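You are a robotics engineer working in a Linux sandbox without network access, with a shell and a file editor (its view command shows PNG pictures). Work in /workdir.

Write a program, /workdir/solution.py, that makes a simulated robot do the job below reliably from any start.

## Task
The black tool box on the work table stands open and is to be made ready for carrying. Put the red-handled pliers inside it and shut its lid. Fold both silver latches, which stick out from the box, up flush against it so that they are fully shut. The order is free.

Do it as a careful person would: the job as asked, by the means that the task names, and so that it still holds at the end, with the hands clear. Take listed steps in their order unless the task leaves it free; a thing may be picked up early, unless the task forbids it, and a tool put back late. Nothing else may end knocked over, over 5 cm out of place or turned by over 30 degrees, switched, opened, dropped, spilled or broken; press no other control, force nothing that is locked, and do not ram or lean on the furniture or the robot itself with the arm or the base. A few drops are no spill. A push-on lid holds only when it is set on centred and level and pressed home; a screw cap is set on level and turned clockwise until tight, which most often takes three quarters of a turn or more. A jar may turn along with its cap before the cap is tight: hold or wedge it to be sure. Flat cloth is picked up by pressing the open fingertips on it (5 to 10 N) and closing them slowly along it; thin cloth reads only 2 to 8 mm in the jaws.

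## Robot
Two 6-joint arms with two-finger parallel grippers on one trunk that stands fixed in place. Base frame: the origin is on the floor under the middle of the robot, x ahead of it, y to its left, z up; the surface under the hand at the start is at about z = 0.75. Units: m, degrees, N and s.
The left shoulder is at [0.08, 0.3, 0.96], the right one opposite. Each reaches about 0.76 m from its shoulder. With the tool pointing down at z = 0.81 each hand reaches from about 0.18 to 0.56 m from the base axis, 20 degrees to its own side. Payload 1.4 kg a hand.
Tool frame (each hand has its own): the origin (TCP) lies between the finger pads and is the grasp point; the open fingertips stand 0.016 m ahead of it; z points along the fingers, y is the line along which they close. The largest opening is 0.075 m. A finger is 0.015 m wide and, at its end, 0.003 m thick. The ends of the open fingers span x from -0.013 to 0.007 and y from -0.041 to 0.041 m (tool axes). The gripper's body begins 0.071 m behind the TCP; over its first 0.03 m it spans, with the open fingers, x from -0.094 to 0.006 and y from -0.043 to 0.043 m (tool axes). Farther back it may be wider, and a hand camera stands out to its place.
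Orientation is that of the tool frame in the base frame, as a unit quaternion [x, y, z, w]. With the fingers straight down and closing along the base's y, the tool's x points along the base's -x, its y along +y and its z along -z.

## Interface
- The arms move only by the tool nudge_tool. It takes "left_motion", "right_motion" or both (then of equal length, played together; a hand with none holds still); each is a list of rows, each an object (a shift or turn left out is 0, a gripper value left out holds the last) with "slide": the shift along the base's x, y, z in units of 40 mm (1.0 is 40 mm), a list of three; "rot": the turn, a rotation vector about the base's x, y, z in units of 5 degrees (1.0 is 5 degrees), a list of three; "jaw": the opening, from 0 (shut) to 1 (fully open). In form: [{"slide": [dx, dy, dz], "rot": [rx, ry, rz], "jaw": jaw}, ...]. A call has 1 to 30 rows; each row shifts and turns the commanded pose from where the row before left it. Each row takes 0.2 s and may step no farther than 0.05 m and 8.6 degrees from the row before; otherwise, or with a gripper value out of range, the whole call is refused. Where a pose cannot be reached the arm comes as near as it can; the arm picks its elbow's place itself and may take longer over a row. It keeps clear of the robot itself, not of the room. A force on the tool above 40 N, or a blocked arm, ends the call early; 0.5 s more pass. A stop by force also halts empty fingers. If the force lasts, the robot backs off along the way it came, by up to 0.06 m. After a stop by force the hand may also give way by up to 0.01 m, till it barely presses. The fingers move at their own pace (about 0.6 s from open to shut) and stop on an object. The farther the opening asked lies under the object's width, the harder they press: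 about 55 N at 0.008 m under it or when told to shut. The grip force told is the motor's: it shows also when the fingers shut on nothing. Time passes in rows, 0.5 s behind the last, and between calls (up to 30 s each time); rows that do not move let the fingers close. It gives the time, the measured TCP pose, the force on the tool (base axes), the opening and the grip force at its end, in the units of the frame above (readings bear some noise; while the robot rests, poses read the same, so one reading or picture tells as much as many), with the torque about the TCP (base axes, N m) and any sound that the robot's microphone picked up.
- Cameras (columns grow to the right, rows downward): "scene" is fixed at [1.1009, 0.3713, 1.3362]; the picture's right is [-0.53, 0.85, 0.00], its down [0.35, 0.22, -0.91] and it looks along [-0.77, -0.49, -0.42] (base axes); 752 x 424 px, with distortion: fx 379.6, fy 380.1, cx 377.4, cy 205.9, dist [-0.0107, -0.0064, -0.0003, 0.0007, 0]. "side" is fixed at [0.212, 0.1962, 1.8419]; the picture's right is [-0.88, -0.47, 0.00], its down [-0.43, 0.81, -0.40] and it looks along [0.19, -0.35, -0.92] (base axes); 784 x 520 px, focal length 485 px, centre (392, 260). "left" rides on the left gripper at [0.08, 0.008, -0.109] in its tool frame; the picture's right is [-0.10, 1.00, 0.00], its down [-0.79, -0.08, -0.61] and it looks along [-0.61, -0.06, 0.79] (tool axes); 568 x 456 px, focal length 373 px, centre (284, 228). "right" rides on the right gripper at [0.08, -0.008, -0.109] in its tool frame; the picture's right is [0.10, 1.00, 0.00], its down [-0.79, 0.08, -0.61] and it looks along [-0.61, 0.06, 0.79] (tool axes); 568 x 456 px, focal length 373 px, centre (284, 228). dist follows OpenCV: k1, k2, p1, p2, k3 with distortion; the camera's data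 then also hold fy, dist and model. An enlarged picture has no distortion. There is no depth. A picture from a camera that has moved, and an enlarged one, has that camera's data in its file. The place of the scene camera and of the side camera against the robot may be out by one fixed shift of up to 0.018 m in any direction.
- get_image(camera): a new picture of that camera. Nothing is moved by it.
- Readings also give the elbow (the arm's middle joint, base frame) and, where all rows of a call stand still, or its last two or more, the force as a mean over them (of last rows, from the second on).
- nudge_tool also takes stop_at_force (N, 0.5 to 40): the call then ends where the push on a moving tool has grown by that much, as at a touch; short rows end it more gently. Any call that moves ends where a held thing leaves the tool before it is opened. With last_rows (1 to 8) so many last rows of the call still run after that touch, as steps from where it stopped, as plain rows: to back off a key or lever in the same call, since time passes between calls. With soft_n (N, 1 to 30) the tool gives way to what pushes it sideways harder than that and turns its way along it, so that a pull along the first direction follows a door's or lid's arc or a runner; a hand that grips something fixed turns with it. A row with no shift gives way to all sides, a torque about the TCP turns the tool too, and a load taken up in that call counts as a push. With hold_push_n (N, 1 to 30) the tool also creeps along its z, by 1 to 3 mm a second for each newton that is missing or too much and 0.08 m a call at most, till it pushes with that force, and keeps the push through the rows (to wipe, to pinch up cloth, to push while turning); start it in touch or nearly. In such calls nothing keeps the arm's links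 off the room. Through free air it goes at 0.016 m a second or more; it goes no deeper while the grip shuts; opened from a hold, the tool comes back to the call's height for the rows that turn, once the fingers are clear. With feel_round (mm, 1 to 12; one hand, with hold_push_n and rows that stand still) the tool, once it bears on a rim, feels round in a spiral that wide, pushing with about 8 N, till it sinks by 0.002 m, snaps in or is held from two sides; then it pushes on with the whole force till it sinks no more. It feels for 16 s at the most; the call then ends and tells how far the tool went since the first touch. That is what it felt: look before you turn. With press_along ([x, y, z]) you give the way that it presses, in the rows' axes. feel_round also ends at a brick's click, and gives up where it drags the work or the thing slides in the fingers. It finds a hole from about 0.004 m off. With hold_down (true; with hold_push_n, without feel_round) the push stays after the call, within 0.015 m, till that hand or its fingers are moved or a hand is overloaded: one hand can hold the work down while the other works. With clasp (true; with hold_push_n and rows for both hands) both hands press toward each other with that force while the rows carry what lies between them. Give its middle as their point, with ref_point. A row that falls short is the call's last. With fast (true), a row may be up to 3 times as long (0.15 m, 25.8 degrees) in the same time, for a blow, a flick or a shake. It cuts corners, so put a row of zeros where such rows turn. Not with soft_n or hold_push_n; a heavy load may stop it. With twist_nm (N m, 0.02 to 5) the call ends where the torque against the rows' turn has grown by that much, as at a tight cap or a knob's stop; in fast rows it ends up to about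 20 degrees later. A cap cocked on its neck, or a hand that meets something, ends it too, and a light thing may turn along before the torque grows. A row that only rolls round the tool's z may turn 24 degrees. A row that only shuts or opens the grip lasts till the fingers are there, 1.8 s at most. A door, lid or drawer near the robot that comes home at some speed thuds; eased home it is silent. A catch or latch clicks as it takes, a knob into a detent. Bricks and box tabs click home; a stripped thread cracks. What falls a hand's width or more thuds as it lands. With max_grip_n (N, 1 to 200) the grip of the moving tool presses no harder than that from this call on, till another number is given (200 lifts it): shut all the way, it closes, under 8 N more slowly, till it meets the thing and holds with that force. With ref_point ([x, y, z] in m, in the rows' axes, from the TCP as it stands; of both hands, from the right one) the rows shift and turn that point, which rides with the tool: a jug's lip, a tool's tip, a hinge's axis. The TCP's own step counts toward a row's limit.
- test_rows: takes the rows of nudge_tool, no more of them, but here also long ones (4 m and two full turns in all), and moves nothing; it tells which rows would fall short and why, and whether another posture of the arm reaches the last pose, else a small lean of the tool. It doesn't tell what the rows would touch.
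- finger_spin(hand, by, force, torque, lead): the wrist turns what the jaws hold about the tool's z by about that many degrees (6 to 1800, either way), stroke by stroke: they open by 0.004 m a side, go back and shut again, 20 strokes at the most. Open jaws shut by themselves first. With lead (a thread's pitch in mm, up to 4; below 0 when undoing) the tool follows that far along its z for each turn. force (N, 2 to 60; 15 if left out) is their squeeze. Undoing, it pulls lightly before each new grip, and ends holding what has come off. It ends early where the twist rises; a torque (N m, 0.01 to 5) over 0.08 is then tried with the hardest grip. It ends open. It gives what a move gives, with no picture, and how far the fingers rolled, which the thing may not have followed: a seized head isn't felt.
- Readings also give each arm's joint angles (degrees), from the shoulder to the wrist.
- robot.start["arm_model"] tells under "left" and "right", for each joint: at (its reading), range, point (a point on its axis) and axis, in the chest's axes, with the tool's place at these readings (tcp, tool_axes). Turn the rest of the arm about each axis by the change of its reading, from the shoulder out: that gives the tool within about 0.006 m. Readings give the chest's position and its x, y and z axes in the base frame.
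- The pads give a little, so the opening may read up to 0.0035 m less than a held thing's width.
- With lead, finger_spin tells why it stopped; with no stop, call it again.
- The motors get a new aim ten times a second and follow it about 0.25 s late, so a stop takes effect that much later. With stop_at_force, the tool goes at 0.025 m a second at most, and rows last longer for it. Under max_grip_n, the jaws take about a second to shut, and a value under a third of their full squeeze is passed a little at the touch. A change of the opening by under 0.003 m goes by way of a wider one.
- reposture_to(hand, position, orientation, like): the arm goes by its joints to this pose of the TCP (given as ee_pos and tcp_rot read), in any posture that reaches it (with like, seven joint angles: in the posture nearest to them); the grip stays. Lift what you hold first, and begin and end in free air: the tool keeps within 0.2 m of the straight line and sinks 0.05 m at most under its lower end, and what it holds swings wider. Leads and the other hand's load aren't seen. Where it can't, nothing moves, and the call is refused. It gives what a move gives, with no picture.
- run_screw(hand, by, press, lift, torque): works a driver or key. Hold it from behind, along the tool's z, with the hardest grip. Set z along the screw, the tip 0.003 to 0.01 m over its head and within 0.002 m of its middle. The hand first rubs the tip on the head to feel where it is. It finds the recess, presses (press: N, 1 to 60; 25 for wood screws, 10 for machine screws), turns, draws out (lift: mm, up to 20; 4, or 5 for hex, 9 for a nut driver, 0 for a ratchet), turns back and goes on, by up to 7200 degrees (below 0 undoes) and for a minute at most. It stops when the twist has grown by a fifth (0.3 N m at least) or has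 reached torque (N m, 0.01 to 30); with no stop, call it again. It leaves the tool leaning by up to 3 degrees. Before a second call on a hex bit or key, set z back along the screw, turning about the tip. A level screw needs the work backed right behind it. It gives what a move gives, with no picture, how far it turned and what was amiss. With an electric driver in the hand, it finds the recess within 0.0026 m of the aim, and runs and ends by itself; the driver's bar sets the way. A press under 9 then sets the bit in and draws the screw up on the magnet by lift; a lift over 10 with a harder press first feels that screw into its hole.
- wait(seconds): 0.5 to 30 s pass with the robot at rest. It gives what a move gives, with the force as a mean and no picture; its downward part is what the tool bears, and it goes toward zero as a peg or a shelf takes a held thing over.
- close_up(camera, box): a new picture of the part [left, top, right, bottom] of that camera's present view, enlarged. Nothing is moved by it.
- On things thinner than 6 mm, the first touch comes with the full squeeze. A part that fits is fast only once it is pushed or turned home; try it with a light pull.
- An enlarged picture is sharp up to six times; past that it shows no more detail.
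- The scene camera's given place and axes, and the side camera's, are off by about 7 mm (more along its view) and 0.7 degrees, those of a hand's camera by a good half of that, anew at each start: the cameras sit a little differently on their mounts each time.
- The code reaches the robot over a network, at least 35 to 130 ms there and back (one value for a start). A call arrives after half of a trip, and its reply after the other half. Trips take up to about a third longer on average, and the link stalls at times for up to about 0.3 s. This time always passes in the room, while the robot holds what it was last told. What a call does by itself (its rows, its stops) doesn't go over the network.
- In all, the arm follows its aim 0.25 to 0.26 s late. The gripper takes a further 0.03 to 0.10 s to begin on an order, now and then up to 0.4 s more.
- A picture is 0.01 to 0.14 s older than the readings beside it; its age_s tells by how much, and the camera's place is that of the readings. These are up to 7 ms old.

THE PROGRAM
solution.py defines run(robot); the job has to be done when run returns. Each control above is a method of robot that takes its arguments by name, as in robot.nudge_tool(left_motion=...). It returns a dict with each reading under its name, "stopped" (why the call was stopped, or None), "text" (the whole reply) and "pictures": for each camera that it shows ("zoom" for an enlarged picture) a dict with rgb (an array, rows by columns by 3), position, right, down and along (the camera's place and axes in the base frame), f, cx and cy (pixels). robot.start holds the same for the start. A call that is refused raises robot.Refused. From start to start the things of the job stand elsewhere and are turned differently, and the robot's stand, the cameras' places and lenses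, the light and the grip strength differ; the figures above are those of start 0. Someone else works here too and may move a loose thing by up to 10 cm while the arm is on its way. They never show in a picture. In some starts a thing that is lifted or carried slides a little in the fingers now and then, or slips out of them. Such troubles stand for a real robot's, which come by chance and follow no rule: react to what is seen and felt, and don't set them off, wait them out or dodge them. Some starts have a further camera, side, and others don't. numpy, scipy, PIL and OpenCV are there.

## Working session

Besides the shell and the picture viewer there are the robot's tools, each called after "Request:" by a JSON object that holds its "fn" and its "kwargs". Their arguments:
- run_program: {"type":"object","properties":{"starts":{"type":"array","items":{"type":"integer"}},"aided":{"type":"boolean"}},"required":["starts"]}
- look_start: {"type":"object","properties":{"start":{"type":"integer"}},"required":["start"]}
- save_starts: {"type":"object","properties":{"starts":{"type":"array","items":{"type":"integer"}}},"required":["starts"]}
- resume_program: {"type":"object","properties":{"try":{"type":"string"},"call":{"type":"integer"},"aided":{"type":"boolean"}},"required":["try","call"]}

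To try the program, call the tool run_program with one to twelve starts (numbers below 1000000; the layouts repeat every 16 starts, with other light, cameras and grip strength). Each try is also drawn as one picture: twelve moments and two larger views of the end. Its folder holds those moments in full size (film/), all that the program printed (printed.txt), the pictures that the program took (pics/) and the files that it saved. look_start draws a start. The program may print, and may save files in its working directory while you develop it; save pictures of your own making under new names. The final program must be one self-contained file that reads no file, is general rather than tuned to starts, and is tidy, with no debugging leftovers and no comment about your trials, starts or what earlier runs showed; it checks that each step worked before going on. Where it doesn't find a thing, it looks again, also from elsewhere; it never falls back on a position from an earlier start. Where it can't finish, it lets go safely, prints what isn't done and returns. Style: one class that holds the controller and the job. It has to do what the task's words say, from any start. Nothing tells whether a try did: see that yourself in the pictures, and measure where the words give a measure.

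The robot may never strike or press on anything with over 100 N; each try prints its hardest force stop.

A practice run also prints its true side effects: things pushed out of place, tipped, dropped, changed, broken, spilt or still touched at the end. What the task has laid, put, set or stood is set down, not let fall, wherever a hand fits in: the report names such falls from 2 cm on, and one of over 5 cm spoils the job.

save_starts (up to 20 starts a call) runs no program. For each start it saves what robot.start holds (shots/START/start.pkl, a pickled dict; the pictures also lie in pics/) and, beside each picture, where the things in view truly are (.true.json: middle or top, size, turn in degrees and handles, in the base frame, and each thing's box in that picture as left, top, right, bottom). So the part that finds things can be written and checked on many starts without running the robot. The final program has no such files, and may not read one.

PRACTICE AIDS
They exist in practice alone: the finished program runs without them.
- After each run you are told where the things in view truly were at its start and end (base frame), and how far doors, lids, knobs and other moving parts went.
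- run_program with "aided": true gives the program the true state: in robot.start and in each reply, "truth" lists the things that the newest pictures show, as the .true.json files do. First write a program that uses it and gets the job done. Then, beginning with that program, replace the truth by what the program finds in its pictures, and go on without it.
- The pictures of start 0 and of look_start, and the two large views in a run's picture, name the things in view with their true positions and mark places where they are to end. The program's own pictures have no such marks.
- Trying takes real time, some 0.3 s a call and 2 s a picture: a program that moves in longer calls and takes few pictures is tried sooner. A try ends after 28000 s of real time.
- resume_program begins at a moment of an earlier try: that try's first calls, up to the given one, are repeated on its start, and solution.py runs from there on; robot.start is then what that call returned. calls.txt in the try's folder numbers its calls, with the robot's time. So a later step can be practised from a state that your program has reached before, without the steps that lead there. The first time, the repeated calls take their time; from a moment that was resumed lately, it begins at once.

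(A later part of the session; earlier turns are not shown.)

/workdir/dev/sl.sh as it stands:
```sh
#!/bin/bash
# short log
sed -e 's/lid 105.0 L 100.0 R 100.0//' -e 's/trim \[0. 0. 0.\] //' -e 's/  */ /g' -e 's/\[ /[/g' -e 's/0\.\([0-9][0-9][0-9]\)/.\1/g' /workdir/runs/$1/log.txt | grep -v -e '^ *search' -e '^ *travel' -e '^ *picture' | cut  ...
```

Request:
{"fn": "run_program", "kwargs": {"starts": [267,263,265,281,270,271,272,273,275,276,277,278], "aided": true}}

```text
start 267: the program ran to its end; ended at 347 s after 158 calls; force stops 0; side effects: none; picture: runs/032_start267/film.png
truly, at the start (base frame, m): pliers middle [0.239, -0.085, 0.758], turned 3.0 degrees; tool box top [0.552, 0.07, 0.76], turned -135.0 degrees; tool box lid middle [0.672, -0.059, 0.975], turned to 105.0 degrees (shut 0.0, open 105.0); left catch middle [0.536, 0.236, 0.841], turned to 100.0 degrees (shut 0.0, open 100.0); right catch middle [0.381, 0.081, 0.835], turned to 100.0 degrees (shut 0.0, open 100.0); screw middle [0.551, -0.316, 0.821], turned -135.0 degrees; chair seat middle [0.467, -0.492, 0.79], turned -135.0 degrees; screw middle [0.643, -0.192, 0.769], turned 156.0 degrees; tool box middle [0.55, 0.069, 0.82], turned -135.0 degrees; screw middle [0.649, -0.189, 0.766], turned -90.0 degrees; screw middle [0.661, -0.197, 0.771], turned -19.0 degrees; screw middle [0.67, -0.206, 0.77], turned -131.0 degrees; screw middle [0.688, -0.225, 0.769], turned 87.0 degrees; washer middle [0.668, -0.18, 0.763], turned -75.0 degrees; screw middle [0.679, -0.2, 0.771], turned -158.0 degrees; screw middle [0.673, -0.181, 0.767], turned 75.0 degrees
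truly, at the end (base frame, m): tool box lid middle [0.544, 0.072, 0.921], turned to -0.0 degrees (shut 0.0, open 105.0); left catch middle [0.542, 0.231, 0.872], turned to 0.1 degrees (shut 0.0, open 100.0); right catch middle [0.387, 0.074, 0.869], turned to 0.0 degrees (shut 0.0, open 100.0); chair seat middle [0.467, -0.492, 0.79], turned -135.0 degrees; flat screwdriver middle [0.266, -0.679, 0.764], turned -39.0 degrees; screw middle [0.467, -0.221, 0.821], turned -135.0 degrees; screw middle [0.551, -0.316, 0.821], turned -135.0 degrees; gas lift column middle [0.15, -0.834, 1.078], slid to 0.1 (shut 0.0, open 0.1); tension knob middle [0.089, -0.78, 0.846], turned to 720.0 degrees (shut 0.0, open 2160.0); rocking housing middle [0.13, -0.816, 0.809], turned to -0.0 degrees (shut 0.0, open 12.0)
truly, parts that move: tool box lid turns from 0 (shut) to 105 (open) degrees: 105 at the start, -0 to 105 on the way, -0 at the end; left catch turns from 0 (shut) to 100 (open) degrees: 100 at the start, 0.1 to 100 on the way, 0.1 at the end; right catch turns from 0 (shut) to 100 (open) degrees: 100 at the start, 0 to 100 on the way, 0 at the end; gas lift column slides from 0 (shut) to 100 (open) mm: 100 at the start, 100 to 100 on the way, 100 at the end; tension knob turns from 0 (shut) to 2160 (open) degrees: 720 at the start, 720 to 720 on the way, 720 at the end; rocking housing turns from 0 (shut) to 12 (open) degrees: -0 at the start, -0 to -0 on the way, -0 at the end
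Trying again: left hand: stopped in row 14 (left hand): the held thing left the tool; the commanded pose is now the measured one.
Done: the pliers are in the box, and its lid and both latches are shut.
t 346.9 cpu 116

start 263: the program ran to its end; ended at 383 s after 205 calls; force stops 0; side effects: none; picture: runs/032_start263/film.png
truly, at the start (base frame, m): pliers middle [0.224, -0.21, 0.758], turned -155.0 degrees; tool box top [0.552, 0.07, 0.76], turned -135.0 degrees; tool box lid middle [0.672, -0.059, 0.975], turned to 105.0 degrees (shut 0.0, open 105.0); left catch middle [0.536, 0.236, 0.841], turned to 100.0 degrees (shut 0.0, open 100.0); right catch middle [0.381, 0.081, 0.835], turned to 100.0 degrees (shut 0.0, open 100.0); screw middle [0.467, -0.221, 0.821], turned -135.0 degrees; screw middle [0.551, -0.316, 0.821], turned -135.0 degrees; chair seat middle [0.467, -0.492, 0.79], turned -135.0 degrees; screw middle [0.639, -0.404, 0.821], turned -135.0 degrees; tool box middle [0.55, 0.069, 0.82], turned -135.0 degrees; screw middle [0.643, -0.192, 0.769], turned 156.0 degrees; screw middle [0.661, -0.197, 0.771], turned -19.0 degrees; screw middle [0.67, -0.206, 0.77], turned -131.0 degrees; screw middle [0.688, -0.225, 0.769], turned 87.0 degrees; screw middle [0.679, -0.2, 0.771], turned -158.0 degrees; screw middle [0.673, -0.181, 0.767], turned 75.0 degrees
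truly, at the end (base frame, m): tool box lid middle [0.544, 0.072, 0.921], turned to -0.0 degrees (shut 0.0, open 105.0); left catch middle [0.541, 0.23, 0.872], turned to 0.1 degrees (shut 0.0, open 100.0); right catch middle [0.387, 0.073, 0.869], turned to 0.0 degrees (shut 0.0, open 100.0); chair seat middle [0.467, -0.492, 0.79], turned -135.0 degrees; flat screwdriver middle [0.266, -0.679, 0.764], turned -39.0 degrees; screw middle [0.467, -0.221, 0.821], turned -135.0 degrees; screw middle [0.551, -0.316, 0.821], turned -135.0 degrees; gas lift column middle [0.15, -0.834, 1.078], slid to 0.1 (shut 0.0, open 0.1); screw middle [0.639, -0.404, 0.821], turned -135.0 degrees; tension knob middle [0.089, -0.78, 0.846], turned to 720.0 degrees (shut 0.0, open 2160.0); rocking housing middle [0.13, -0.816, 0.809], turned to -0.0 degrees (shut 0.0, open 12.0)
truly, parts that move: tool box lid turns from 0 (shut) to 105 (open) degrees: 105 at the start, -0 to 105 on the way, -0 at the end; left catch turns from 0 (shut) to 100 (open) degrees: 100 at the start, 0.1 to 100 on the way, 0.1 at the end; right catch turns from 0 (shut) to 100 (open) degrees: 100 at the start, 0 to 100 on the way, 0 at the end; gas lift column slides from 0 (shut) to 100 (open) mm: 100 at the start, 100 to 100 on the way, 100 at the end; tension knob turns from 0 (shut) to 2160 (open) degrees: 720 at the start, 720 to 720 on the way, 720 at the end; rocking housing turns from 0 (shut) to 12 (open) degrees: -0 at the start, -0 to -0 on the way, -0 at the end
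Trying again: the pliers have moved.
Trying again: the fingers do not come down around the pliers.
Done: the pliers are in the box, and its lid and both latches are shut.
t 382.6 cpu 131

start 265: the program ran to its end; ended at 369 s after 166 calls; force stops 0; side effects: none; picture: runs/032_start265/film.png
truly, at the start (base frame, m): pliers middle [0.394, -0.191, 0.758], turned -128.0 degrees; tool box top [0.622, 0.07, 0.76], turned -135.0 degrees; tool box lid middle [0.742, -0.059, 0.975], turned to 105.0 degrees (shut 0.0, open 105.0); left catch middle [0.607, 0.236, 0.841], turned to 100.0 degrees (shut 0.0, open 100.0); right catch middle [0.452, 0.081, 0.835], turned to 100.0 degrees (shut 0.0, open 100.0); screw middle [0.537, -0.221, 0.821], turned -135.0 degrees; chair seat middle [0.538, -0.492, 0.79], turned -135.0 degrees; tool box middle [0.621, 0.069, 0.82], turned -135.0 degrees; screw middle [0.713, -0.192, 0.769], turned 156.0 degrees; screw middle [0.732, -0.197, 0.771], turned -19.0 degrees; screw middle [0.74, -0.206, 0.77], turned -131.0 degrees; flat screwdriver middle [0.336, -0.679, 0.764], turned -39.0 degrees; screw middle [0.744, -0.181, 0.767], turned 75.0 degrees; screw middle [0.749, -0.2, 0.771], turned -158.0 degrees; screw middle [0.758, -0.225, 0.769], turned 87.0 degrees; screw middle [0.746, -0.16, 0.766], turned 48.0 degrees
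truly, at the end (base frame, m): tool box lid middle [0.615, 0.072, 0.921], turned to -0.0 degrees (shut 0.0, open 105.0); left catch middle [0.612, 0.23, 0.872], turned to 0.1 degrees (shut 0.0, open 100.0); right catch middle [0.458, 0.073, 0.869], turned to 0.0 degrees (shut 0.0, open 100.0); flat screwdriver middle [0.336, -0.679, 0.764], turned -39.0 degrees; chair seat middle [0.538, -0.492, 0.79], turned -135.0 degrees; tension knob middle [0.159, -0.78, 0.846], turned to 720.0 degrees (shut 0.0, open 2160.0); gas lift column middle [0.221, -0.834, 1.078], slid to 0.1 (shut 0.0, open 0.1); screw middle [0.537, -0.221, 0.821], turned -135.0 degrees; screw middle [0.622, -0.316, 0.821], turned -135.0 degrees; rocking housing middle [0.201, -0.816, 0.809], turned to -0.0 degrees (shut 0.0, open 12.0)
truly, parts that move: tool box lid turns from 0 (shut) to 105 (open) degrees: 105 at the start, -0 to 105 on the way, -0 at the end; left catch turns from 0 (shut) to 100 (open) degrees: 100 at the start, 0.1 to 100 on the way, 0.1 at the end; right catch turns from 0 (shut) to 100 (open) degrees: 100 at the start, 0 to 100 on the way, 0 at the end; tension knob turns from 0 (shut) to 2160 (open) degrees: 720 at the start, 720 to 720 on the way, 720 at the end; gas lift column slides from 0 (shut) to 100 (open) mm: 100 at the start, 100 to 100 on the way, 100 at the end; rocking housing turns from 0 (shut) to 12 (open) degrees: -0 at the start, -0 to -0 on the way, -0 at the end
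Trying again: something lies too close beside the pliers.
Done: the pliers are in the box, and its lid and both latches are shut.
t 368.6 cpu 137

start 281: the program ran to its end; ended at 376 s after 169 calls; force stops 0; side effects: none; picture: runs/032_start281/film.png
truly, at the start (base frame, m): pliers middle [0.394, -0.191, 0.758], turned -128.0 degrees; tool box top [0.622, 0.07, 0.76], turned -135.0 degrees; tool box lid middle [0.742, -0.059, 0.975], turned to 105.0 degrees (shut 0.0, open 105.0); left catch middle [0.607, 0.236, 0.841], turned to 100.0 degrees (shut 0.0, open 100.0); right catch middle [0.452, 0.081, 0.835], turned to 100.0 degrees (shut 0.0, open 100.0); screw middle [0.537, -0.221, 0.821], turned -135.0 degrees; chair seat middle [0.538, -0.492, 0.79], turned -135.0 degrees; tool box middle [0.621, 0.069, 0.82], turned -135.0 degrees; screw middle [0.713, -0.192, 0.769], turned 156.0 degrees; washer middle [0.731, -0.283, 0.751], turned -135.0 degrees; screw middle [0.732, -0.197, 0.771], turned -19.0 degrees; screw middle [0.74, -0.206, 0.77], turned -131.0 degrees; flat screwdriver middle [0.336, -0.679, 0.764], turned -39.0 degrees; screw middle [0.757, -0.247, 0.766], turned -138.0 degrees; screw middle [0.744, -0.181, 0.767], turned 75.0 degrees; screw middle [0.749, -0.2, 0.771], turned -158.0 degrees
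truly, at the end (base frame, m): tool box lid middle [0.615, 0.072, 0.921], turned to -0.0 degrees (shut 0.0, open 105.0); left catch middle [0.612, 0.23, 0.872], turned to 0.0 degrees (shut 0.0, open 100.0); right catch middle [0.458, 0.074, 0.869], turned to 0.0 degrees (shut 0.0, open 100.0); flat screwdriver middle [0.336, -0.679, 0.764], turned -39.0 degrees; chair seat middle [0.538, -0.492, 0.79], turned -135.0 degrees; tension knob middle [0.159, -0.78, 0.846], turned to 720.0 degrees (shut 0.0, open 2160.0); gas lift column middle [0.221, -0.834, 1.078], slid to 0.1 (shut 0.0, open 0.1); screw middle [0.622, -0.316, 0.821], turned -135.0 degrees; rocking housing middle [0.201, -0.816, 0.809], turned to -0.0 degrees (shut 0.0, open 12.0)
truly, parts that move: tool box lid turns from 0 (shut) to 105 (open) degrees: 105 at the start, -0 to 105 on the way, -0 at the end; left catch turns from 0 (shut) to 100 (open) degrees: 100 at the start, -0 to 100 on the way, 0 at the end; right catch turns from 0 (shut) to 100 (open) degrees: 100 at the start, 0 to 100 on the way, 0 at the end; tension knob turns from 0 (shut) to 2160 (open) degrees: 720 at the start, 720 to 720 on the way, 720 at the end; gas lift column slides from 0 (shut) to 100 (open) mm: 100 at the start, 100 to 100 on the way, 100 at the end; rocking housing turns from 0 (shut) to 12 (open) degrees: -0 at the start, -0 to -0 on the way, -0 at the end
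Trying again: the pliers have moved.
Trying again: the pliers cannot be lifted from there.
Done: the pliers are in the box, and its lid and both latches are shut.
t 376.2 cpu 134

start 270: the program ran to its end; ended at 619 s after 303 calls; force stops 0; side effects: none; picture: runs/032_start270/film.png
truly, at the start (base frame, m): pliers middle [0.27, -0.327, 0.758], turned 12.0 degrees; tool box top [0.587, -0.036, 0.76], turned -135.0 degrees; tool box lid middle [0.707, -0.165, 0.975], turned to 105.0 degrees (shut 0.0, open 105.0); left catch middle [0.572, 0.13, 0.841], turned to 100.0 degrees (shut 0.0, open 100.0); right catch middle [0.417, -0.025, 0.835], turned to 100.0 degrees (shut 0.0, open 100.0); screw middle [0.502, -0.327, 0.821], turned -135.0 degrees; screw middle [0.678, -0.298, 0.769], turned 156.0 degrees; screw middle [0.684, -0.295, 0.766], turned -90.0 degrees; screw middle [0.693, -0.305, 0.766], turned 174.0 degrees; screw middle [0.696, -0.303, 0.771], turned -19.0 degrees; chair seat middle [0.502, -0.598, 0.79], turned -135.0 degrees; screw middle [0.705, -0.312, 0.77], turned -131.0 degrees; washer middle [0.703, -0.286, 0.763], turned -75.0 degrees; screw middle [0.708, -0.287, 0.767], turned 75.0 degrees; screw middle [0.71, -0.266, 0.766], turned 48.0 degrees; tool box middle [0.585, -0.037, 0.82], turned -135.0 degrees
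truly, at the end (base frame, m): tool box lid middle [0.572, -0.039, 0.92], turned to -0.0 degrees (shut 0.0, open 105.0); left catch middle [0.562, 0.118, 0.87], turned to 0.1 degrees (shut 0.0, open 100.0); right catch middle [0.415, -0.046, 0.868], turned to 0.0 degrees (shut 0.0, open 100.0); screw middle [0.502, -0.327, 0.821], turned -135.0 degrees; chair seat middle [0.502, -0.598, 0.79], turned -135.0 degrees; screw middle [0.587, -0.422, 0.821], turned -135.0 degrees; flat screwdriver middle [0.301, -0.785, 0.764], turned -39.0 degrees; screw middle [0.674, -0.51, 0.821], turned -135.0 degrees
truly, parts that move: tool box lid turns from 0 (shut) to 105 (open) degrees: 105 at the start, -0 to 105 on the way, -0 at the end; left catch turns from 0 (shut) to 100 (open) degrees: 100 at the start, 0.1 to 100 on the way, 0.1 at the end; right catch turns from 0 (shut) to 100 (open) degrees: 100 at the start, -0 to 100 on the way, 0 at the end
Trying again: the pliers have moved.
Trying again: something lies too close beside the pliers.
Trying again: something lies too close beside the pliers.
Done: the pliers are in the box, and its lid and both latches are shut.
t 619.1 cpu 230

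start 271: the program ran to its end; ended at 262 s after 110 calls; force stops 0; side effects: none; picture: runs/032_start271/film.png
truly, at the start (base frame, m): pliers middle [0.293, -0.112, 0.758], turned -75.0 degrees; tool box top [0.622, -0.001, 0.76], turned -135.0 degrees; tool box lid middle [0.742, -0.13, 0.975], turned to 105.0 degrees (shut 0.0, open 105.0); left catch middle [0.607, 0.166, 0.841], turned to 100.0 degrees (shut 0.0, open 100.0); right catch middle [0.452, 0.01, 0.835], turned to 100.0 degrees (shut 0.0, open 100.0); screw middle [0.537, -0.292, 0.821], turned -135.0 degrees; chair seat middle [0.538, -0.563, 0.79], turned -135.0 degrees; screw middle [0.713, -0.263, 0.769], turned 156.0 degrees; tool box middle [0.621, -0.002, 0.82], turned -135.0 degrees; cross-head screwdriver middle [0.683, -0.188, 0.764], turned -140.0 degrees; screw tray middle [0.771, -0.278, 0.77], turned -135.0 degrees; screw middle [0.779, -0.324, 0.766], turned 165.0 degrees; washer middle [0.794, -0.316, 0.763], turned -95.0 degrees; screw middle [0.801, -0.324, 0.766], turned -41.0 degrees; screw middle [0.801, -0.335, 0.766], turned 123.0 degrees; screw middle [0.809, -0.304, 0.766], turned 89.0 degrees
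truly, at the end (base frame, m): tool box lid middle [0.613, -0.001, 0.921], turned to -0.0 degrees (shut 0.0, open 105.0); left catch middle [0.608, 0.157, 0.872], turned to 0.1 degrees (shut 0.0, open 100.0); right catch middle [0.456, -0.002, 0.869], turned to 0.0 degrees (shut 0.0, open 100.0); chair seat middle [0.538, -0.563, 0.79], turned -135.0 degrees; flat screwdriver middle [0.336, -0.749, 0.764], turned -39.0 degrees; screw middle [0.537, -0.292, 0.821], turned -135.0 degrees; screw middle [0.622, -0.387, 0.821], turned -135.0 degrees; tension knob middle [0.159, -0.85, 0.846], turned to 720.0 degrees (shut 0.0, open 2160.0)
truly, parts that move: tool box lid turns from 0 (shut) to 105 (open) degrees: 105 at the start, -0 to 105 on the way, -0 at the end; left catch turns from 0 (shut) to 100 (open) degrees: 100 at the start, 0.1 to 100 on the way, 0.1 at the end; right catch turns from 0 (shut) to 100 (open) degrees: 100 at the start, 0 to 100 on the way, 0 at the end; tension knob turns from 0 (shut) to 2160 (open) degrees: 720 at the start, 720 to 720 on the way, 720 at the end
Done: the pliers are in the box, and its lid and both latches are shut.
t 261.5 cpu 92

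start 272: the program ran to its end; ended at 238 s after 100 calls; force stops 0; side effects: none; picture: runs/032_start272/film.png
truly, at the start (base frame, m): pliers middle [0.251, -0.132, 0.758], turned -123.0 degrees; tool box top [0.587, -0.036, 0.76], turned -135.0 degrees; tool box lid middle [0.707, -0.165, 0.975], turned to 105.0 degrees (shut 0.0, open 105.0); left catch middle [0.572, 0.13, 0.841], turned to 100.0 degrees (shut 0.0, open 100.0); right catch middle [0.417, -0.025, 0.835], turned to 100.0 degrees (shut 0.0, open 100.0); screw middle [0.502, -0.327, 0.821], turned -135.0 degrees; screw middle [0.678, -0.298, 0.769], turned 156.0 degrees; screw middle [0.684, -0.295, 0.766], turned -90.0 degrees; screw middle [0.696, -0.303, 0.771], turned -19.0 degrees; chair seat middle [0.502, -0.598, 0.79], turned -135.0 degrees; screw middle [0.705, -0.312, 0.77], turned -131.0 degrees; washer middle [0.703, -0.286, 0.763], turned -75.0 degrees; screw middle [0.708, -0.287, 0.767], turned 75.0 degrees; screw middle [0.71, -0.266, 0.766], turned 48.0 degrees; tool box middle [0.585, -0.037, 0.82], turned -135.0 degrees; screw middle [0.714, -0.306, 0.771], turned -158.0 degrees
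truly, at the end (base frame, m): tool box lid middle [0.578, -0.037, 0.921], turned to -0.0 degrees (shut 0.0, open 105.0); left catch middle [0.572, 0.121, 0.872], turned to 0.0 degrees (shut 0.0, open 100.0); right catch middle [0.421, -0.038, 0.868], turned to 0.0 degrees (shut 0.0, open 100.0); screw middle [0.502, -0.327, 0.821], turned -135.0 degrees; chair seat middle [0.502, -0.598, 0.79], turned -135.0 degrees; screw middle [0.587, -0.422, 0.821], turned -135.0 degrees; flat screwdriver middle [0.301, -0.785, 0.764], turned -39.0 degrees; screw middle [0.674, -0.51, 0.821], turned -135.0 degrees
truly, parts that move: tool box lid turns from 0 (shut) to 105 (open) degrees: 105 at the start, -0 to 105 on the way, -0 at the end; left catch turns from 0 (shut) to 100 (open) degrees: 100 at the start, -0 to 100 on the way, 0 at the end; right catch turns from 0 (shut) to 100 (open) degrees: 100 at the start, -0 to 100 on the way, 0 at the end
Done: the pliers are in the box, and its lid and both latches are shut.
t 237.7 cpu 94

start 273: the program ran to its end; ended at 264 s after 113 calls; force stops 0; side effects: none; picture: runs/032_start273/film.png
truly, at the start (base frame, m): pliers middle [0.251, -0.137, 0.758], turned -113.0 degrees; tool box top [0.587, 0.034, 0.76], turned -135.0 degrees; tool box lid middle [0.707, -0.095, 0.975], turned to 105.0 degrees (shut 0.0, open 105.0); left catch middle [0.572, 0.201, 0.841], turned to 100.0 degrees (shut 0.0, open 100.0); right catch middle [0.417, 0.045, 0.835], turned to 100.0 degrees (shut 0.0, open 100.0); screw middle [0.502, -0.256, 0.821], turned -135.0 degrees; chair seat middle [0.502, -0.527, 0.79], turned -135.0 degrees; screw middle [0.678, -0.227, 0.769], turned 156.0 degrees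; screw middle [0.684, -0.224, 0.766], turned -90.0 degrees; screw middle [0.696, -0.232, 0.771], turned -19.0 degrees; screw middle [0.705, -0.241, 0.77], turned -131.0 degrees; tool box middle [0.585, 0.033, 0.82], turned -135.0 degrees; washer middle [0.703, -0.216, 0.763], turned -75.0 degrees; screw middle [0.708, -0.216, 0.767], turned 75.0 degrees; screw middle [0.714, -0.235, 0.771], turned -158.0 degrees; screw middle [0.723, -0.26, 0.769], turned 87.0 degrees
truly, at the end (base frame, m): tool box lid middle [0.58, 0.037, 0.921], turned to -0.0 degrees (shut 0.0, open 105.0); left catch middle [0.578, 0.196, 0.872], turned to 0.1 degrees (shut 0.0, open 100.0); right catch middle [0.423, 0.04, 0.869], turned to 0.0 degrees (shut 0.0, open 100.0); chair seat middle [0.502, -0.527, 0.79], turned -135.0 degrees; flat screwdriver middle [0.301, -0.714, 0.764], turned -39.0 degrees; screw middle [0.587, -0.351, 0.821], turned -135.0 degrees; tension knob middle [0.124, -0.815, 0.846], turned to 720.0 degrees (shut 0.0, open 2160.0); gas lift column middle [0.185, -0.869, 1.078], slid to 0.1 (shut 0.0, open 0.1)
truly, parts that move: tool box lid turns from 0 (shut) to 105 (open) degrees: 105 at the start, -0 to 105 on the way, -0 at the end; left catch turns from 0 (shut) to 100 (open) degrees: 100 at the start, 0.1 to 100 on the way, 0.1 at the end; right catch turns from 0 (shut) to 100 (open) degrees: 100 at the start, 0 to 100 on the way, 0 at the end; tension knob turns from 0 (shut) to 2160 (open) degrees: 720 at the start, 720 to 720 on the way, 720 at the end; gas lift column slides from 0 (shut) to 100 (open) mm: 100 at the start, 100 to 100 on the way, 100 at the end
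Done: the pliers are in the box, and its lid and both latches are shut.
t 263.9 cpu 97

start 275: the program ran to its end; ended at 238 s after 103 calls; force stops 0; side effects: none; picture: runs/032_start275/film.png
truly, at the start (base frame, m): pliers middle [0.309, -0.246, 0.758], turned -173.0 degrees; tool box top [0.587, -0.036, 0.76], turned -135.0 degrees; tool box lid middle [0.707, -0.165, 0.975], turned to 105.0 degrees (shut 0.0, open 105.0); left catch middle [0.572, 0.13, 0.841], turned to 100.0 degrees (shut 0.0, open 100.0); right catch middle [0.417, -0.025, 0.835], turned to 100.0 degrees (shut 0.0, open 100.0); screw middle [0.502, -0.327, 0.821], turned -135.0 degrees; screw middle [0.678, -0.298, 0.769], turned 156.0 degrees; screw middle [0.684, -0.295, 0.766], turned -90.0 degrees; chair seat middle [0.502, -0.598, 0.79], turned -135.0 degrees; washer middle [0.703, -0.286, 0.763], turned -75.0 degrees; tool box middle [0.585, -0.037, 0.82], turned -135.0 degrees; cross-head screwdriver middle [0.648, -0.223, 0.764], turned -140.0 degrees; screw tray middle [0.736, -0.313, 0.77], turned -135.0 degrees
truly, at the end (base frame, m): tool box lid middle [0.578, -0.036, 0.921], turned to -0.0 degrees (shut 0.0, open 105.0); left catch middle [0.573, 0.122, 0.872], turned to 0.1 degrees (shut 0.0, open 100.0); right catch middle [0.421, -0.037, 0.869], turned to 0.0 degrees (shut 0.0, open 100.0); screw middle [0.502, -0.327, 0.821], turned -135.0 degrees; chair seat middle [0.502, -0.598, 0.79], turned -135.0 degrees; screw middle [0.587, -0.422, 0.821], turned -135.0 degrees; flat screwdriver middle [0.301, -0.785, 0.764], turned -39.0 degrees
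truly, parts that move: tool box lid turns from 0 (shut) to 105 (open) degrees: 105 at the start, -0 to 105 on the way, -0 at the end; left catch turns from 0 (shut) to 100 (open) degrees: 100 at the start, 0.1 to 100 on the way, 0.1 at the end; right catch turns from 0 (shut) to 100 (open) degrees: 100 at the start, 0 to 100 on the way, 0 at the end
Done: the pliers are in the box, and its lid and both latches are shut.
t 237.5 cpu 76

start 276: the program ran to its end; ended at 263 s after 106 calls; force stops 0; side effects: none; picture: runs/032_start276/film.png
truly, at the start (base frame, m): pliers middle [0.287, -0.126, 0.758], turned -174.0 degrees; tool box top [0.658, 0.034, 0.76], turned -135.0 degrees; tool box lid middle [0.778, -0.095, 0.975], turned to 105.0 degrees (shut 0.0, open 105.0); left catch middle [0.642, 0.201, 0.841], turned to 100.0 degrees (shut 0.0, open 100.0); right catch middle [0.487, 0.045, 0.835], turned to 100.0 degrees (shut 0.0, open 100.0); screw middle [0.573, -0.256, 0.821], turned -135.0 degrees; chair seat middle [0.573, -0.527, 0.79], turned -135.0 degrees; tool box middle [0.656, 0.033, 0.82], turned -135.0 degrees; flat screwdriver middle [0.372, -0.714, 0.764], turned -39.0 degrees; screw tray middle [0.806, -0.242, 0.77], turned -135.0 degrees; cross-head screwdriver middle [0.718, -0.153, 0.764], turned -140.0 degrees
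truly, at the end (base frame, m): tool box lid middle [0.65, 0.037, 0.921], turned to -0.0 degrees (shut 0.0, open 105.0); left catch middle [0.647, 0.195, 0.872], turned to 0.1 degrees (shut 0.0, open 100.0); right catch middle [0.493, 0.038, 0.869], turned to 0.0 degrees (shut 0.0, open 100.0); flat screwdriver middle [0.372, -0.714, 0.764], turned -39.0 degrees; chair seat middle [0.573, -0.527, 0.79], turned -135.0 degrees; tension knob middle [0.195, -0.815, 0.846], turned to 720.0 degrees (shut 0.0, open 2160.0); gas lift column middle [0.256, -0.869, 1.078], slid to 0.1 (shut 0.0, open 0.1); screw middle [0.658, -0.351, 0.821], turned -135.0 degrees; rocking housing middle [0.236, -0.852, 0.809], turned to -0.0 degrees (shut 0.0, open 12.0)
truly, parts that move: tool box lid turns from 0 (shut) to 105 (open) degrees: 105 at the start, -0 to 105 on the way, -0 at the end; left catch turns from 0 (shut) to 100 (open) degrees: 100 at the start, 0.1 to 100 on the way, 0.1 at the end; right catch turns from 0 (shut) to 100 (open) degrees: 100 at the start, 0 to 100 on the way, 0 at the end; tension knob turns from 0 (shut) to 2160 (open) degrees: 720 at the start, 720 to 720 on the way, 720 at the end; gas lift column slides from 0 (shut) to 100 (open) mm: 100 at the start, 100 to 100 on the way, 100 at the end; rocking housing turns from 0 (shut) to 12 (open) degrees: -0 at the start, -0 to -0 on the way, -0 at the end
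Done: the pliers are in the box, and its lid and both latches are shut.
t 262.6 cpu 91

start 277: the program ran to its end; ended at 255 s after 104 calls; force stops 0; side effects: none; picture: runs/032_start277/film.png
truly, at the start (base frame, m): pliers middle [0.298, -0.154, 0.758], turned 14.0 degrees; tool box top [0.622, 0.07, 0.76], turned -135.0 degrees; tool box lid middle [0.742, -0.059, 0.975], turned to 105.0 degrees (shut 0.0, open 105.0); left catch middle [0.607, 0.236, 0.841], turned to 100.0 degrees (shut 0.0, open 100.0); right catch middle [0.452, 0.081, 0.835], turned to 100.0 degrees (shut 0.0, open 100.0); screw middle [0.537, -0.221, 0.821], turned -135.0 degrees; chair seat middle [0.538, -0.492, 0.79], turned -135.0 degrees; tool box middle [0.621, 0.069, 0.82], turned -135.0 degrees; screw middle [0.713, -0.192, 0.769], turned 156.0 degrees; screw middle [0.732, -0.197, 0.771], turned -19.0 degrees; screw middle [0.74, -0.206, 0.77], turned -131.0 degrees; screw middle [0.744, -0.181, 0.767], turned 75.0 degrees; screw middle [0.749, -0.2, 0.771], turned -158.0 degrees; flat screwdriver middle [0.336, -0.679, 0.764], turned -39.0 degrees; screw middle [0.758, -0.225, 0.769], turned 87.0 degrees; screw middle [0.746, -0.16, 0.766], turned 48.0 degrees
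truly, at the end (base frame, m): tool box lid middle [0.615, 0.073, 0.921], turned to -0.0 degrees (shut 0.0, open 105.0); left catch middle [0.613, 0.231, 0.872], turned to 0.1 degrees (shut 0.0, open 100.0); right catch middle [0.458, 0.074, 0.869], turned to 0.0 degrees (shut 0.0, open 100.0); flat screwdriver middle [0.336, -0.679, 0.764], turned -39.0 degrees; chair seat middle [0.538, -0.492, 0.79], turned -135.0 degrees; tension knob middle [0.159, -0.78, 0.846], turned to 720.0 degrees (shut 0.0, open 2160.0); gas lift column middle [0.221, -0.834, 1.078], slid to 0.1 (shut 0.0, open 0.1); screw middle [0.537, -0.221, 0.821], turned -135.0 degrees; rocking housing middle [0.201, -0.816, 0.809], turned to -0.0 degrees (shut 0.0, open 12.0); screw middle [0.622, -0.316, 0.821], turned -135.0 degrees
truly, parts that move: tool box lid turns from 0 (shut) to 105 (open) degrees: 105 at the start, -0 to 105 on the way, -0 at the end; left catch turns from 0 (shut) to 100 (open) degrees: 100 at the start, 0.1 to 100 on the way, 0.1 at the end; right catch turns from 0 (shut) to 100 (open) degrees: 100 at the start, 0 to 100 on the way, 0 at the end; tension knob turns from 0 (shut) to 2160 (open) degrees: 720 at the start, 720 to 720 on the way, 720 at the end; gas lift column slides from 0 (shut) to 100 (open) mm: 100 at the start, 100 to 100 on the way, 100 at the end; rocking housing turns from 0 (shut) to 12 (open) degrees: -0 at the start, -0 to -0 on the way, -0 at the end
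Done: the pliers are in the box, and its lid and both latches are shut.
t 254.8 cpu 89

start 278: the program ran to its end; ended at 330 s after 131 calls; force stops 0; side effects: none; picture: runs/032_start278/film.png
truly, at the start (base frame, m): pliers middle [0.473, -0.273, 0.758], turned 111.0 degrees; tool box top [0.591, 0.139, 0.76], turned -90.0 degrees; tool box lid middle [0.767, 0.133, 0.975], turned to 105.0 degrees (shut 0.0, open 105.0); left catch middle [0.462, 0.247, 0.841], turned to 100.0 degrees (shut 0.0, open 100.0); right catch middle [0.463, 0.027, 0.835], turned to 100.0 degrees (shut 0.0, open 100.0); tool box middle [0.59, 0.137, 0.82], turned -90.0 degrees; screw middle [0.736, -0.126, 0.821], turned -90.0 degrees; cross-head screwdriver middle [0.766, 0.05, 0.764], turned -95.0 degrees
truly, at the end (base frame, m): tool box lid middle [0.58, 0.135, 0.921], turned to -0.0 degrees (shut 0.0, open 105.0); left catch middle [0.461, 0.24, 0.874], turned to 0.0 degrees (shut 0.0, open 100.0); right catch middle [0.473, 0.02, 0.869], turned to 0.0 degrees (shut 0.0, open 100.0)
truly, parts that move: tool box lid turns from 0 (shut) to 105 (open) degrees: 105 at the start, -0 to 105 on the way, -0 at the end; left catch turns from 0 (shut) to 100 (open) degrees: 100 at the start, -0 to 100 on the way, 0 at the end; right catch turns from 0 (shut) to 100 (open) degrees: 100 at the start, -0 to 100 on the way, 0 at the end
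Done: the pliers are in the box, and its lid and both latches are shut.
t 329.5 cpu 105
```

```bash
cd /workdir && f(){ sed 's/ T \[[^]]*\]//; s/box \[[^]]*\] pl/pl/; s/trim \[[^]]*\]//' | cut -c1-200; }; echo == 281; dev/sl.sh 032_start281 260 | f | grep -B9 -A22 'cannot be lifted' | head -48; echo == 267; dev/sl.sh 032_start267 260 | f | grep -B4 -A3 -m1 '!!'; grep -n "search" runs/032_start267/log.txt | cut -c1-40 | sed -n 11,16p
```

```text
== 281
 touch_down ['left']
 l t192.2 n1 tip [-.034 -.337 .013] err [1. -2. 8.] [-0.5 -0.8 -0. ]  F [-0.3, -1.0, 0.9] w .075 | pl [.349, -.131, .758] -146.0 tilt 1
 l t192.9 n1 tip [-.034 -.337 0.01 ] err [0. -1. 10.] [-0.4 -0.5 -0. ]  F [-6.0, 6.6, 2.2] w .075 | pl [.349, -.131, .758] -146.0 tilt 1
 l t193.7 n1 tip [-.034 -.338 0.01 ] err [-0. -1. 13.] [-0.4 -0.5 -0. ]  F [-8.2, 10.1, 3.7] w .075 | pl [.349, -.131, .758] -146.0 tilt 1
 l t194.4 n1 tip [-.034 -.338 0.01 ] err [-0. -1. 17.] [-0.4 -0.4 -0. ]  F [1.6, -2.0, 4.5] w .075 | pl [.349, -.131, .758] -146.0 tilt 1
 spot left score 0.94 shown 0.96 at [.363 -.143 .769] -146.6 spread 0 raised .009
 spot left score 0.92 shown 0.98 at [0.37 -.139 0.76 ] -146.5 spread 0 raised .000
 l t198.0 n4 tip [-.041 -.337 .009] err [-4. 4. 16.] [0.8 0.7 -0.2]  F [-0.3, 0.1, 3.5] w .0483 | pl [.349, -.132, .758] -146.0 tilt 1
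 lift_out ['left']
 !! the pliers cannot be lifted from there
 !! the pliers cannot be lifted from there
 !! the pliers cannot be lifted from there
draw_back []
 back_off ['left']
 l t201.9 n6 tip [-.067 -.317 .022] err [-5. 3. -14.] [1.3 1.1 0.1] F [6.3, -6.2, -3.8] w .0483 | pl [.344, -0.1, 0.77] -146.0 tilt 2
 l t203.3 n4 tip [-.074 -.315 .046] err [-3. 5. -16.] [1.6 1.1 0. ] F [-5.3, 6.0, -4.5] w .0483 | pl [.342, -.096, .794] -146.0 tilt 3
 l t204.7 n4 tip [-.078 -.313 .071] err [-3. 4. -15.] [1.2 0.7 -0.1] F [-1.9, 0.2, -3.1] w .0483 | pl [.339, -.092, 0.82] -146.0 tilt 5
 l t206.2 n5 tip [-.101 -0.33 .087] err [1. 3. -13.] [1.4 0.7 -0.3] F [2.4, -1.2, -3.4] w .0483 | pl [.313, -.088, .835] -146.0 tilt 6
 l t207.6 n4 tip [-.121 -.347 .103] err [2. 2. -12.] [0.8 0.1 -0.2] F [4.5, -5.3, -2.2] w .0483 | pl [.287, -.085, .851] -146.0 tilt 7
 l t209.0 n4 tip [-.142 -.326 0.12 ] err [-0. -0. -11.] [0.9 0.6 0.1] F [7.1, -8.6, -2.3] w .0483 | pl [.284, -.059, .869] -146.0 tilt 8
 back_off ['right']
find_box []
 angle lid 105.0
 observe side False q 0.90 n [1901. 1981. 81. 75.] ang [0. 105. 94.6 96.3] box [.623 .068 0.76 ] [1.6 -0.3 -44.9] 
 observe scene False q 0.89 n [1402. 1418. 61. 64.] ang [0. 105. 97.9 95.8] box [.623 .068 0.76 ] [1.6 -0.3 -44.9] 
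 angle lid 105.0
stow_pliers []
 set_down ['left']
 find_box []
 observe side False q 0.90 n [1902. 1981. 82. 75.] ang [0. 105. 94.6 96.5] box [.623 .068 0.76 ] [1.6 -0.3 -44.9] 
 observe scene False q 0.88 n [1401. 1412. 61. 64.] ang [0. 105. 97.1 94.3] box [.623 .068 0.76 ] [1.6 -0.3 -44.9] 
 l t228.0 n30 tip [.024 -.131 .244] err [-47. -45. -0.] [-20.1 15.3 25.9] F [-8.4, 6.0, -5.8] w .0483 | pl [.539, -.045, 1.001] 80.0 tilt 36
 l t230.2 n8 tip [.019 -0.07 .223] err [-6. 1. -17.] [1.1 2.8 0.2] F [-3.1, 1.2, -3.6] w .0483 | pl [.578, -.002, .982] 53.0 tilt 31
 observe left False q 0.69 n [720. 344. 0. 0.] ang [0. 105. 100. 100.] box [.624 .069 .761] [1.7 -0.4 -44.9] ([-0.2, -0.0, 0.1, -0.0, -0.9, 0.7], [1.0, -2.0, 5.0])
== 267
 spot left score 0.80 shown 0.89 at [.246 -.081 .765] 2.3 spread 0 raised .000
 l t86.5 n4 tip [-.109 -.337 .001] err [-0. -4. 14.] [-1. 0.1 0.1]  F [-0.5, 2.9, 5.4] w .0488 | pl [.239, -0.09, .758] 2.0 tilt 1
 lift_out ['left']
 l t93.1 n22 tip [-.082 -.323 .085] err [-4. -1. -113.] [8.8 5.9 0.2] F [-2.8, 3.8, -0.1] w 0.0 stopped in row 14 (left hand): the held thing left the tool; the commanded pose is now the measured one 
 !! left hand: stopped in row 14 (left hand): the held thing left the tool; the commanded pose is now the measured one
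 !! left hand: stopped in row 14 (left hand): the held thing left the tool; the commanded pose is now the measured one
 !! left hand: stopped in row 14 (left hand): the held thing left the tool; the commanded pose is now the measured one
draw_back []
33:    search (4.27, 'left', [[-55.0, 38
34:    search (2.44, 'right', [[44.0, 20
48:    search (4.29, 'left', [[-57.0, 36
78:      search (1.38, 'left', [[-54.0, 
107:    search (3.81, 'left', [[-56.0, 3
108:    search (2.5, 'right', [[41.0, 15
```

```bash
cd /workdir && f(){ sed 's/ T \[[^]]*\]//; s/box \[[^]]*\] pl/pl/; s/trim \[[^]]*\]//; s/err \[[^]]*\] \[[^]]*\]//' | cut -c1-170; }; echo == 270; dev/sl.sh 032_start270 260 | f | grep -v "^ [lr] t\|observe\|sink\|settle\|back_off\|touch_down\|angle" | uniq | head -70
```

```text
== 270
l t1.4 n4 tip [0.34 .299 .198]  F [2.0, 0.5, -1.0] w .075 | pl [0.27, -.327, .758] 12.0 tilt 1
r t5.2 n4 tip [0.34 -0.3 .194]  F [-0.9, -1.3, -3.2] w .075 | pl [0.27, -.327, .758] 12.0 tilt 1
find_box []
stow_pliers []
 find_pliers []
 spot side score 0.84 shown 1.00 at [.257 -.317 .764] 11.8 spread 1 raised .000
 inspect_pliers ['right']
 spot right score 0.83 shown 1.00 at [.258 -.318 .764] 11.1 spread 0 raised .000
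 pick_up []
 sight_box ['right']
 inspect_pliers ['right']
 spot right score 0.93 shown 1.00 at [.261 -0.32 .765] 12.5 spread 0 raised .000
 seize ['right']
 spot right score 0.86 shown 0.96 at [.263 -.321 .765] 10.5 spread 1 raised .000
 spot right score 0.96 shown 0.49 at [.223 -.347 .781] -16.4 spread 18 raised .016
 spot right score 1.01 shown 0.56 at [.226 -.349 .765] -15.3 spread 24 raised .000
 !! the pliers have moved
draw_back []
find_box []
stow_pliers []
 find_pliers []
 inspect_pliers ['right']
 spot right score 0.94 shown 0.91 at [.223 -.349 .765] -14.0 spread 25 raised .000
 pick_up []
 sight_box ['right']
 inspect_pliers ['right']
 spot right score 0.93 shown 0.87 at [.222 -.352 .765] -14.5 spread 25 raised .000
 seize ['right']
 spot right score 0.68 shown 0.33 at [.226 -.353 .765] -13.9 spread 28 raised .000
 spot right score 0.46 shown 0.28 at [.316 -.478 .804] -38.5 spread 10 raised .039
 spot right score 0.71 shown 0.34 at [.226 -.353 .765] -14.0 spread 27 raised .000
 note_obstacle ['right']
 !! something lies too close beside the pliers
draw_back []
find_box []
stow_pliers []
 find_pliers []
 inspect_pliers ['right']
 spot right score 0.87 shown 0.97 at [.221 -.346 .765] -13.9 spread 26 raised .000
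 pick_up []
 sight_box ['right']
 inspect_pliers ['right']
 spot right score 0.95 shown 0.81 at [.223 -.351 .764] -14.9 spread 26 raised .000
 seize ['right']
 spot right score 1.00 shown 0.69 at [.223 -.349 .764] -14.7 spread 26 raised .000
 spot right score 0.98 shown 0.62 at [.229 -.352 .756] -16.0 spread 26 raised -.009
 spot right score 0.99 shown 0.59 at [.225 -.349 .764] -17.2 spread 23 raised .000
 tug ['right']
stow_pliers []
 find_pliers []
 inspect_pliers ['right']
 spot right score 0.94 shown 1.00 at [.306 -0.28 .764] -9.6 spread 17 raised .000
 pick_up []
 sight_box ['right']
 inspect_pliers ['right']
 spot right score 0.94 shown 1.00 at [.308 -.283 .764] -10.3 spread 17 raised .000
 seize ['right']
 spot right score 0.80 shown 0.74 at [.315 -.284 .764] -9.9 spread 16 raised .000
 spot right score 0.71 shown 0.72 at [.305 -.283 0.78 ] -9.7 spread 11 raised .016
 spot right score 0.75 shown 0.80 at [.315 -.284 .764] -9.6 spread 15 raised .000
 note_obstacle ['right']
 !! something lies too close beside the pliers
draw_back []
find_box []
stow_pliers []
 find_pliers []
 inspect_pliers ['right']
 spot right score 0.93 shown 1.00 at [.307 -.286 .764] -9.7 spread 17 raised .000
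 pick_up []
 sight_box ['right']
```

```bash
cd /workdir && f(){ sed 's/box \[[^]]*\] pl/pl/; s/trim \[[^]]*\]//' | cut -c1-190; }; dev/sl.sh 032_start270 260 | f | grep -B9 -A4 ' note_obstacle' | grep -v "^ !!" | head -40; grep -n "picture #\|note_obs\|seize\|  tug\|lift_out" runs/032_start270/log.txt | tr -d ' ' | tr '\n' ' ' | cut -c1-1200
```

```text
 r t111.5 n1 tip [.032 -0.44 .056] err [1. 1. 3.] [0.2 -0.7 -0.1] F [0.8, -0.2, 1.2] T [0.06, 0.06, 0.05] w .056 | pl [.226, -.369, .758] -2.0 tilt 1
 spot right score 0.68 shown 0.33 at [.226 -.353 .765] -13.9 spread 28 raised .000
 settle ['right']
 r t113.3 n1 tip [.031 -0.44 .053] err [1. 1. 2.] [0.1 -0.3 -0.3]  F [1.9, -1.8, 0.8] T [0.11, 0.04, 0.0] w .056 | pl [.226, -.369, .758] -2.0 tilt 1
 sink ['right']
 r t114.1 n1 tip [.032 -.439 .044] err [2. 0. 5.] [0.1 -0.7 -0.3]  F [0.8, -0.4, 6.6] T [-0.18, -0.15, 0.01] w .0559 | pl [.226, -.369, .758] -2.0 tilt 1
 r t115.0 n1 tip [.032 -0.44 .043] err [2. 0. 17.] [-0.4 -0.5 -0.2]  F [-2.7, 0.8, 14.0] T [-0.54, -0.35, 0.0] w .0558 | pl [.226, -.369, .758] -2.0 tilt 1
 spot right score 0.46 shown 0.28 at [.316 -.478 .804] -38.5 spread 10 raised .039
 spot right score 0.71 shown 0.34 at [.226 -.353 .765] -14.0 spread 27 raised .000
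 note_obstacle ['right']
--
 sink ['right']
 r t233.7 n1 tip [-.001 -.356 .038] err [1. 5. 2.] [0.3 -0.7 -0.4]  F [0.1, 0.6, 1.8] T [0.01, 0.02, -0.01] w .067 | pl [.313, -.299, .758] -2.0 tilt 1
 r t234.5 n1 tip [-0. -.356 .026] err [1. 5. 2.] [0.3 -0.7 -0.4]  F [-1.7, 0.2, 2.5] T [0.02, 0.04, -0.01] w .067 | pl [.313, -.299, .758] -2.0 tilt 1
 r t235.3 n1 tip [-0. -.356 .017] err [1. 5. 6.] [0.2 -0.8 -0.4]  F [1.5, 0.7, 3.9] T [-0.36, -0.36, -0.02] w .0668 | pl [.313, -.299, .758] -2.0 tilt 1
 touch_down ['right']
 r t236.1 n1 tip [-0. -.356 .017] err [1. 5. 10.] [0.2 -0.7 -0.4]  F [-2.0, 1.8, 7.6] T [-0.43, -0.4, -0.01] w .0668 | pl [.313, -.299, .758] -2.0 tilt 1
 r t237.0 n1 tip [0. -.356 .017] err [1. 4. 13.] [-0. -0.8 -0.5]  F [-2.5, 2.7, 11.6] T [-0.6, -0.59, 0.03] w .0667 | pl [.313, -.299, .758] -2.0 tilt 1
 spot right score 0.71 shown 0.72 at [.305 -.283 0.78 ] -9.7 spread 11 raised .016
 spot right score 0.75 shown 0.80 at [.315 -.284 .764] -9.6 spread 15 raised .000
 note_obstacle ['right']
8:picture#0side 9:picture#1scene 14:picture#2side 20:picture#3right 33:picture#4right 38:picture#5right 42:seize['right'] 51:picture#6right 62:picture#7right 77:picture#8side 78:picture#9scene 88:picture#10right 99:picture#11right 104:picture#12right 111:seize['right'] 120:picture#13right 127:picture#14right 130:note_obstacle['right'] 144:picture#15side 145:picture#16scene 155:picture#17right 166:picture#18right 171:picture#19right 178:seize['right'] 187:picture#20right 203:picture#21right 207:tug['right'] 225:picture#22right 236:picture#23right 241:picture#24right 248:seize['right'] 257:picture#25right 269:picture#26right 272:note_obstacle['right'] 287:picture#27side 288:picture#28scene 298:picture#29right 309:picture#30right 314:picture#31right 321:seize['right'] 330:picture#32right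 348:picture#33right 352:tug['right'] 370:picture#34right 385:picture#35right 390:picture#36right 397:seize['right'] 406:picture#37right 421:picture#38right 440:picture#39right 444:tug['right'] 462:picture#40right 476:picture#41right 481:picture#42right 485:seize['right'] 494:picture#43right 509:picture#44right 513:lift_out['right'] 518:picture#45side 519:picture#46scene 525:picture#47right 548:picture
```

```bash
cd /workdir && f(){ sed 's/box \[[^]]*\] pl/pl/; s/trim \[[^]]*\]//' | cut -c1-190; }; dev/sl.sh 032_start263 260 | f | grep "spot\|!!\|seize\|touch_down\|tug\|lift" | uniq | head -40;  grep -n "picture #\|note_obs\|seize\|  tug\|lift_out" runs/032_start263/log.txt | tr -d ' ' | tr '\n' ' ' | cut -c1-900
```

```text
 spot side score 0.92 shown 0.93 at [.231 -0.21 .772] -154.9 spread 0 raised .000
 spot right score 0.92 shown 0.93 at [.235 -.239 .772] -154.4 spread 0 raised .000
 spot right score 0.96 shown 0.93 at [.233 -.217 .767] -154.8 spread 0 raised .000
 seize ['right']
 spot right score 0.97 shown 0.96 at [.242 -.215 .767] -159.8 spread 0 raised .000
 touch_down ['right']
 spot right score 0.68 shown 0.42 at [.316 -.201 .761] 150.3 spread 8 raised -.006
 spot right score 0.68 shown 0.39 at [.311 -.204 .767] 149.3 spread 5 raised .000
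 !! the pliers have moved
 spot right score 0.82 shown 1.00 at [.317 -.201 .767] 145.1 spread 6 raised .000
 spot right score 0.93 shown 1.00 at [.312 -.212 .766] 144.8 spread 6 raised .000
 seize ['right']
 spot right score 0.93 shown 0.90 at [.315 -.209 .766] 145.1 spread 6 raised .000
 touch_down ['right']
 spot right score 0.84 shown 0.92 at [.308 -.203 .773] 145.1 spread 3 raised .006
 spot right score 0.89 shown 0.94 at [.314 -.207 .766] 145.1 spread 5 raised .000
 touch_down ['right']
 spot right score 0.88 shown 0.99 at [.317 -.208 .763] 145.1 spread 6 raised -.003
 spot right score 0.86 shown 0.97 at [.313 -.206 .766] 145.1 spread 5 raised .000
 touch_down ['right']
 spot right score 0.81 shown 0.92 at [.309 -.203 .771] 145.2 spread 4 raised .005
 spot right score 0.86 shown 0.93 at [.313 -.206 .766] 145.3 spread 5 raised .000
 !! the fingers do not come down around the pliers
 spot right score 0.91 shown 1.00 at [.307 -.209 .766] 145.1 spread 6 raised .000
 spot right score 0.94 shown 1.00 at [.308 -.208 .766] 144.8 spread 6 raised .000
 seize ['right']
 spot right score 0.94 shown 0.92 at [.315 -.209 .766] 145.1 spread 6 raised .000
 touch_down ['right']
 spot right score 0.86 shown 0.95 at [.311 -.204 .771] 144.9 spread 4 raised .004
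 spot right score 0.88 shown 0.96 at [.315 -.207 .766] 144.9 spread 5 raised .000
 lift_out ['right']
 touch_down ['right']
 spot left score 0.72 shown 1.00 at [.587 .033 .773] -118.8 spread 1 raised .000
8:picture#0side 9:picture#1scene 14:picture#2side 19:picture#3right 38:picture#4right 43:picture#5right 47:seize['right'] 56:picture#6right 73:picture#7right 89:picture#8side 90:picture#9scene 100:picture#10right 109:picture#11right 114:picture#12right 118:seize['right'] 127:picture#13right 142:picture#14right 163:picture#15right 180:picture#16right 200:picture#17side 201:picture#18scene 211:picture#19right 220:picture#20right 225:picture#21right 229:seize['right'] 238:picture#22right 251:picture#23right 255:lift_out['right'] 260:picture#24side 261:picture#25scene 267:picture#26right 304:picture#27left 315:picture#28right 327:picture#29side 328:picture#30scene 339:picture#31right 341:picture#32side 342:picture#33scene 353:picture#34left 370:picture#35left 372:picture#36side 373:picture#37scene 381:picture#38left 399:picture#39left 401:picture#40side 402:picture#41scene 
```

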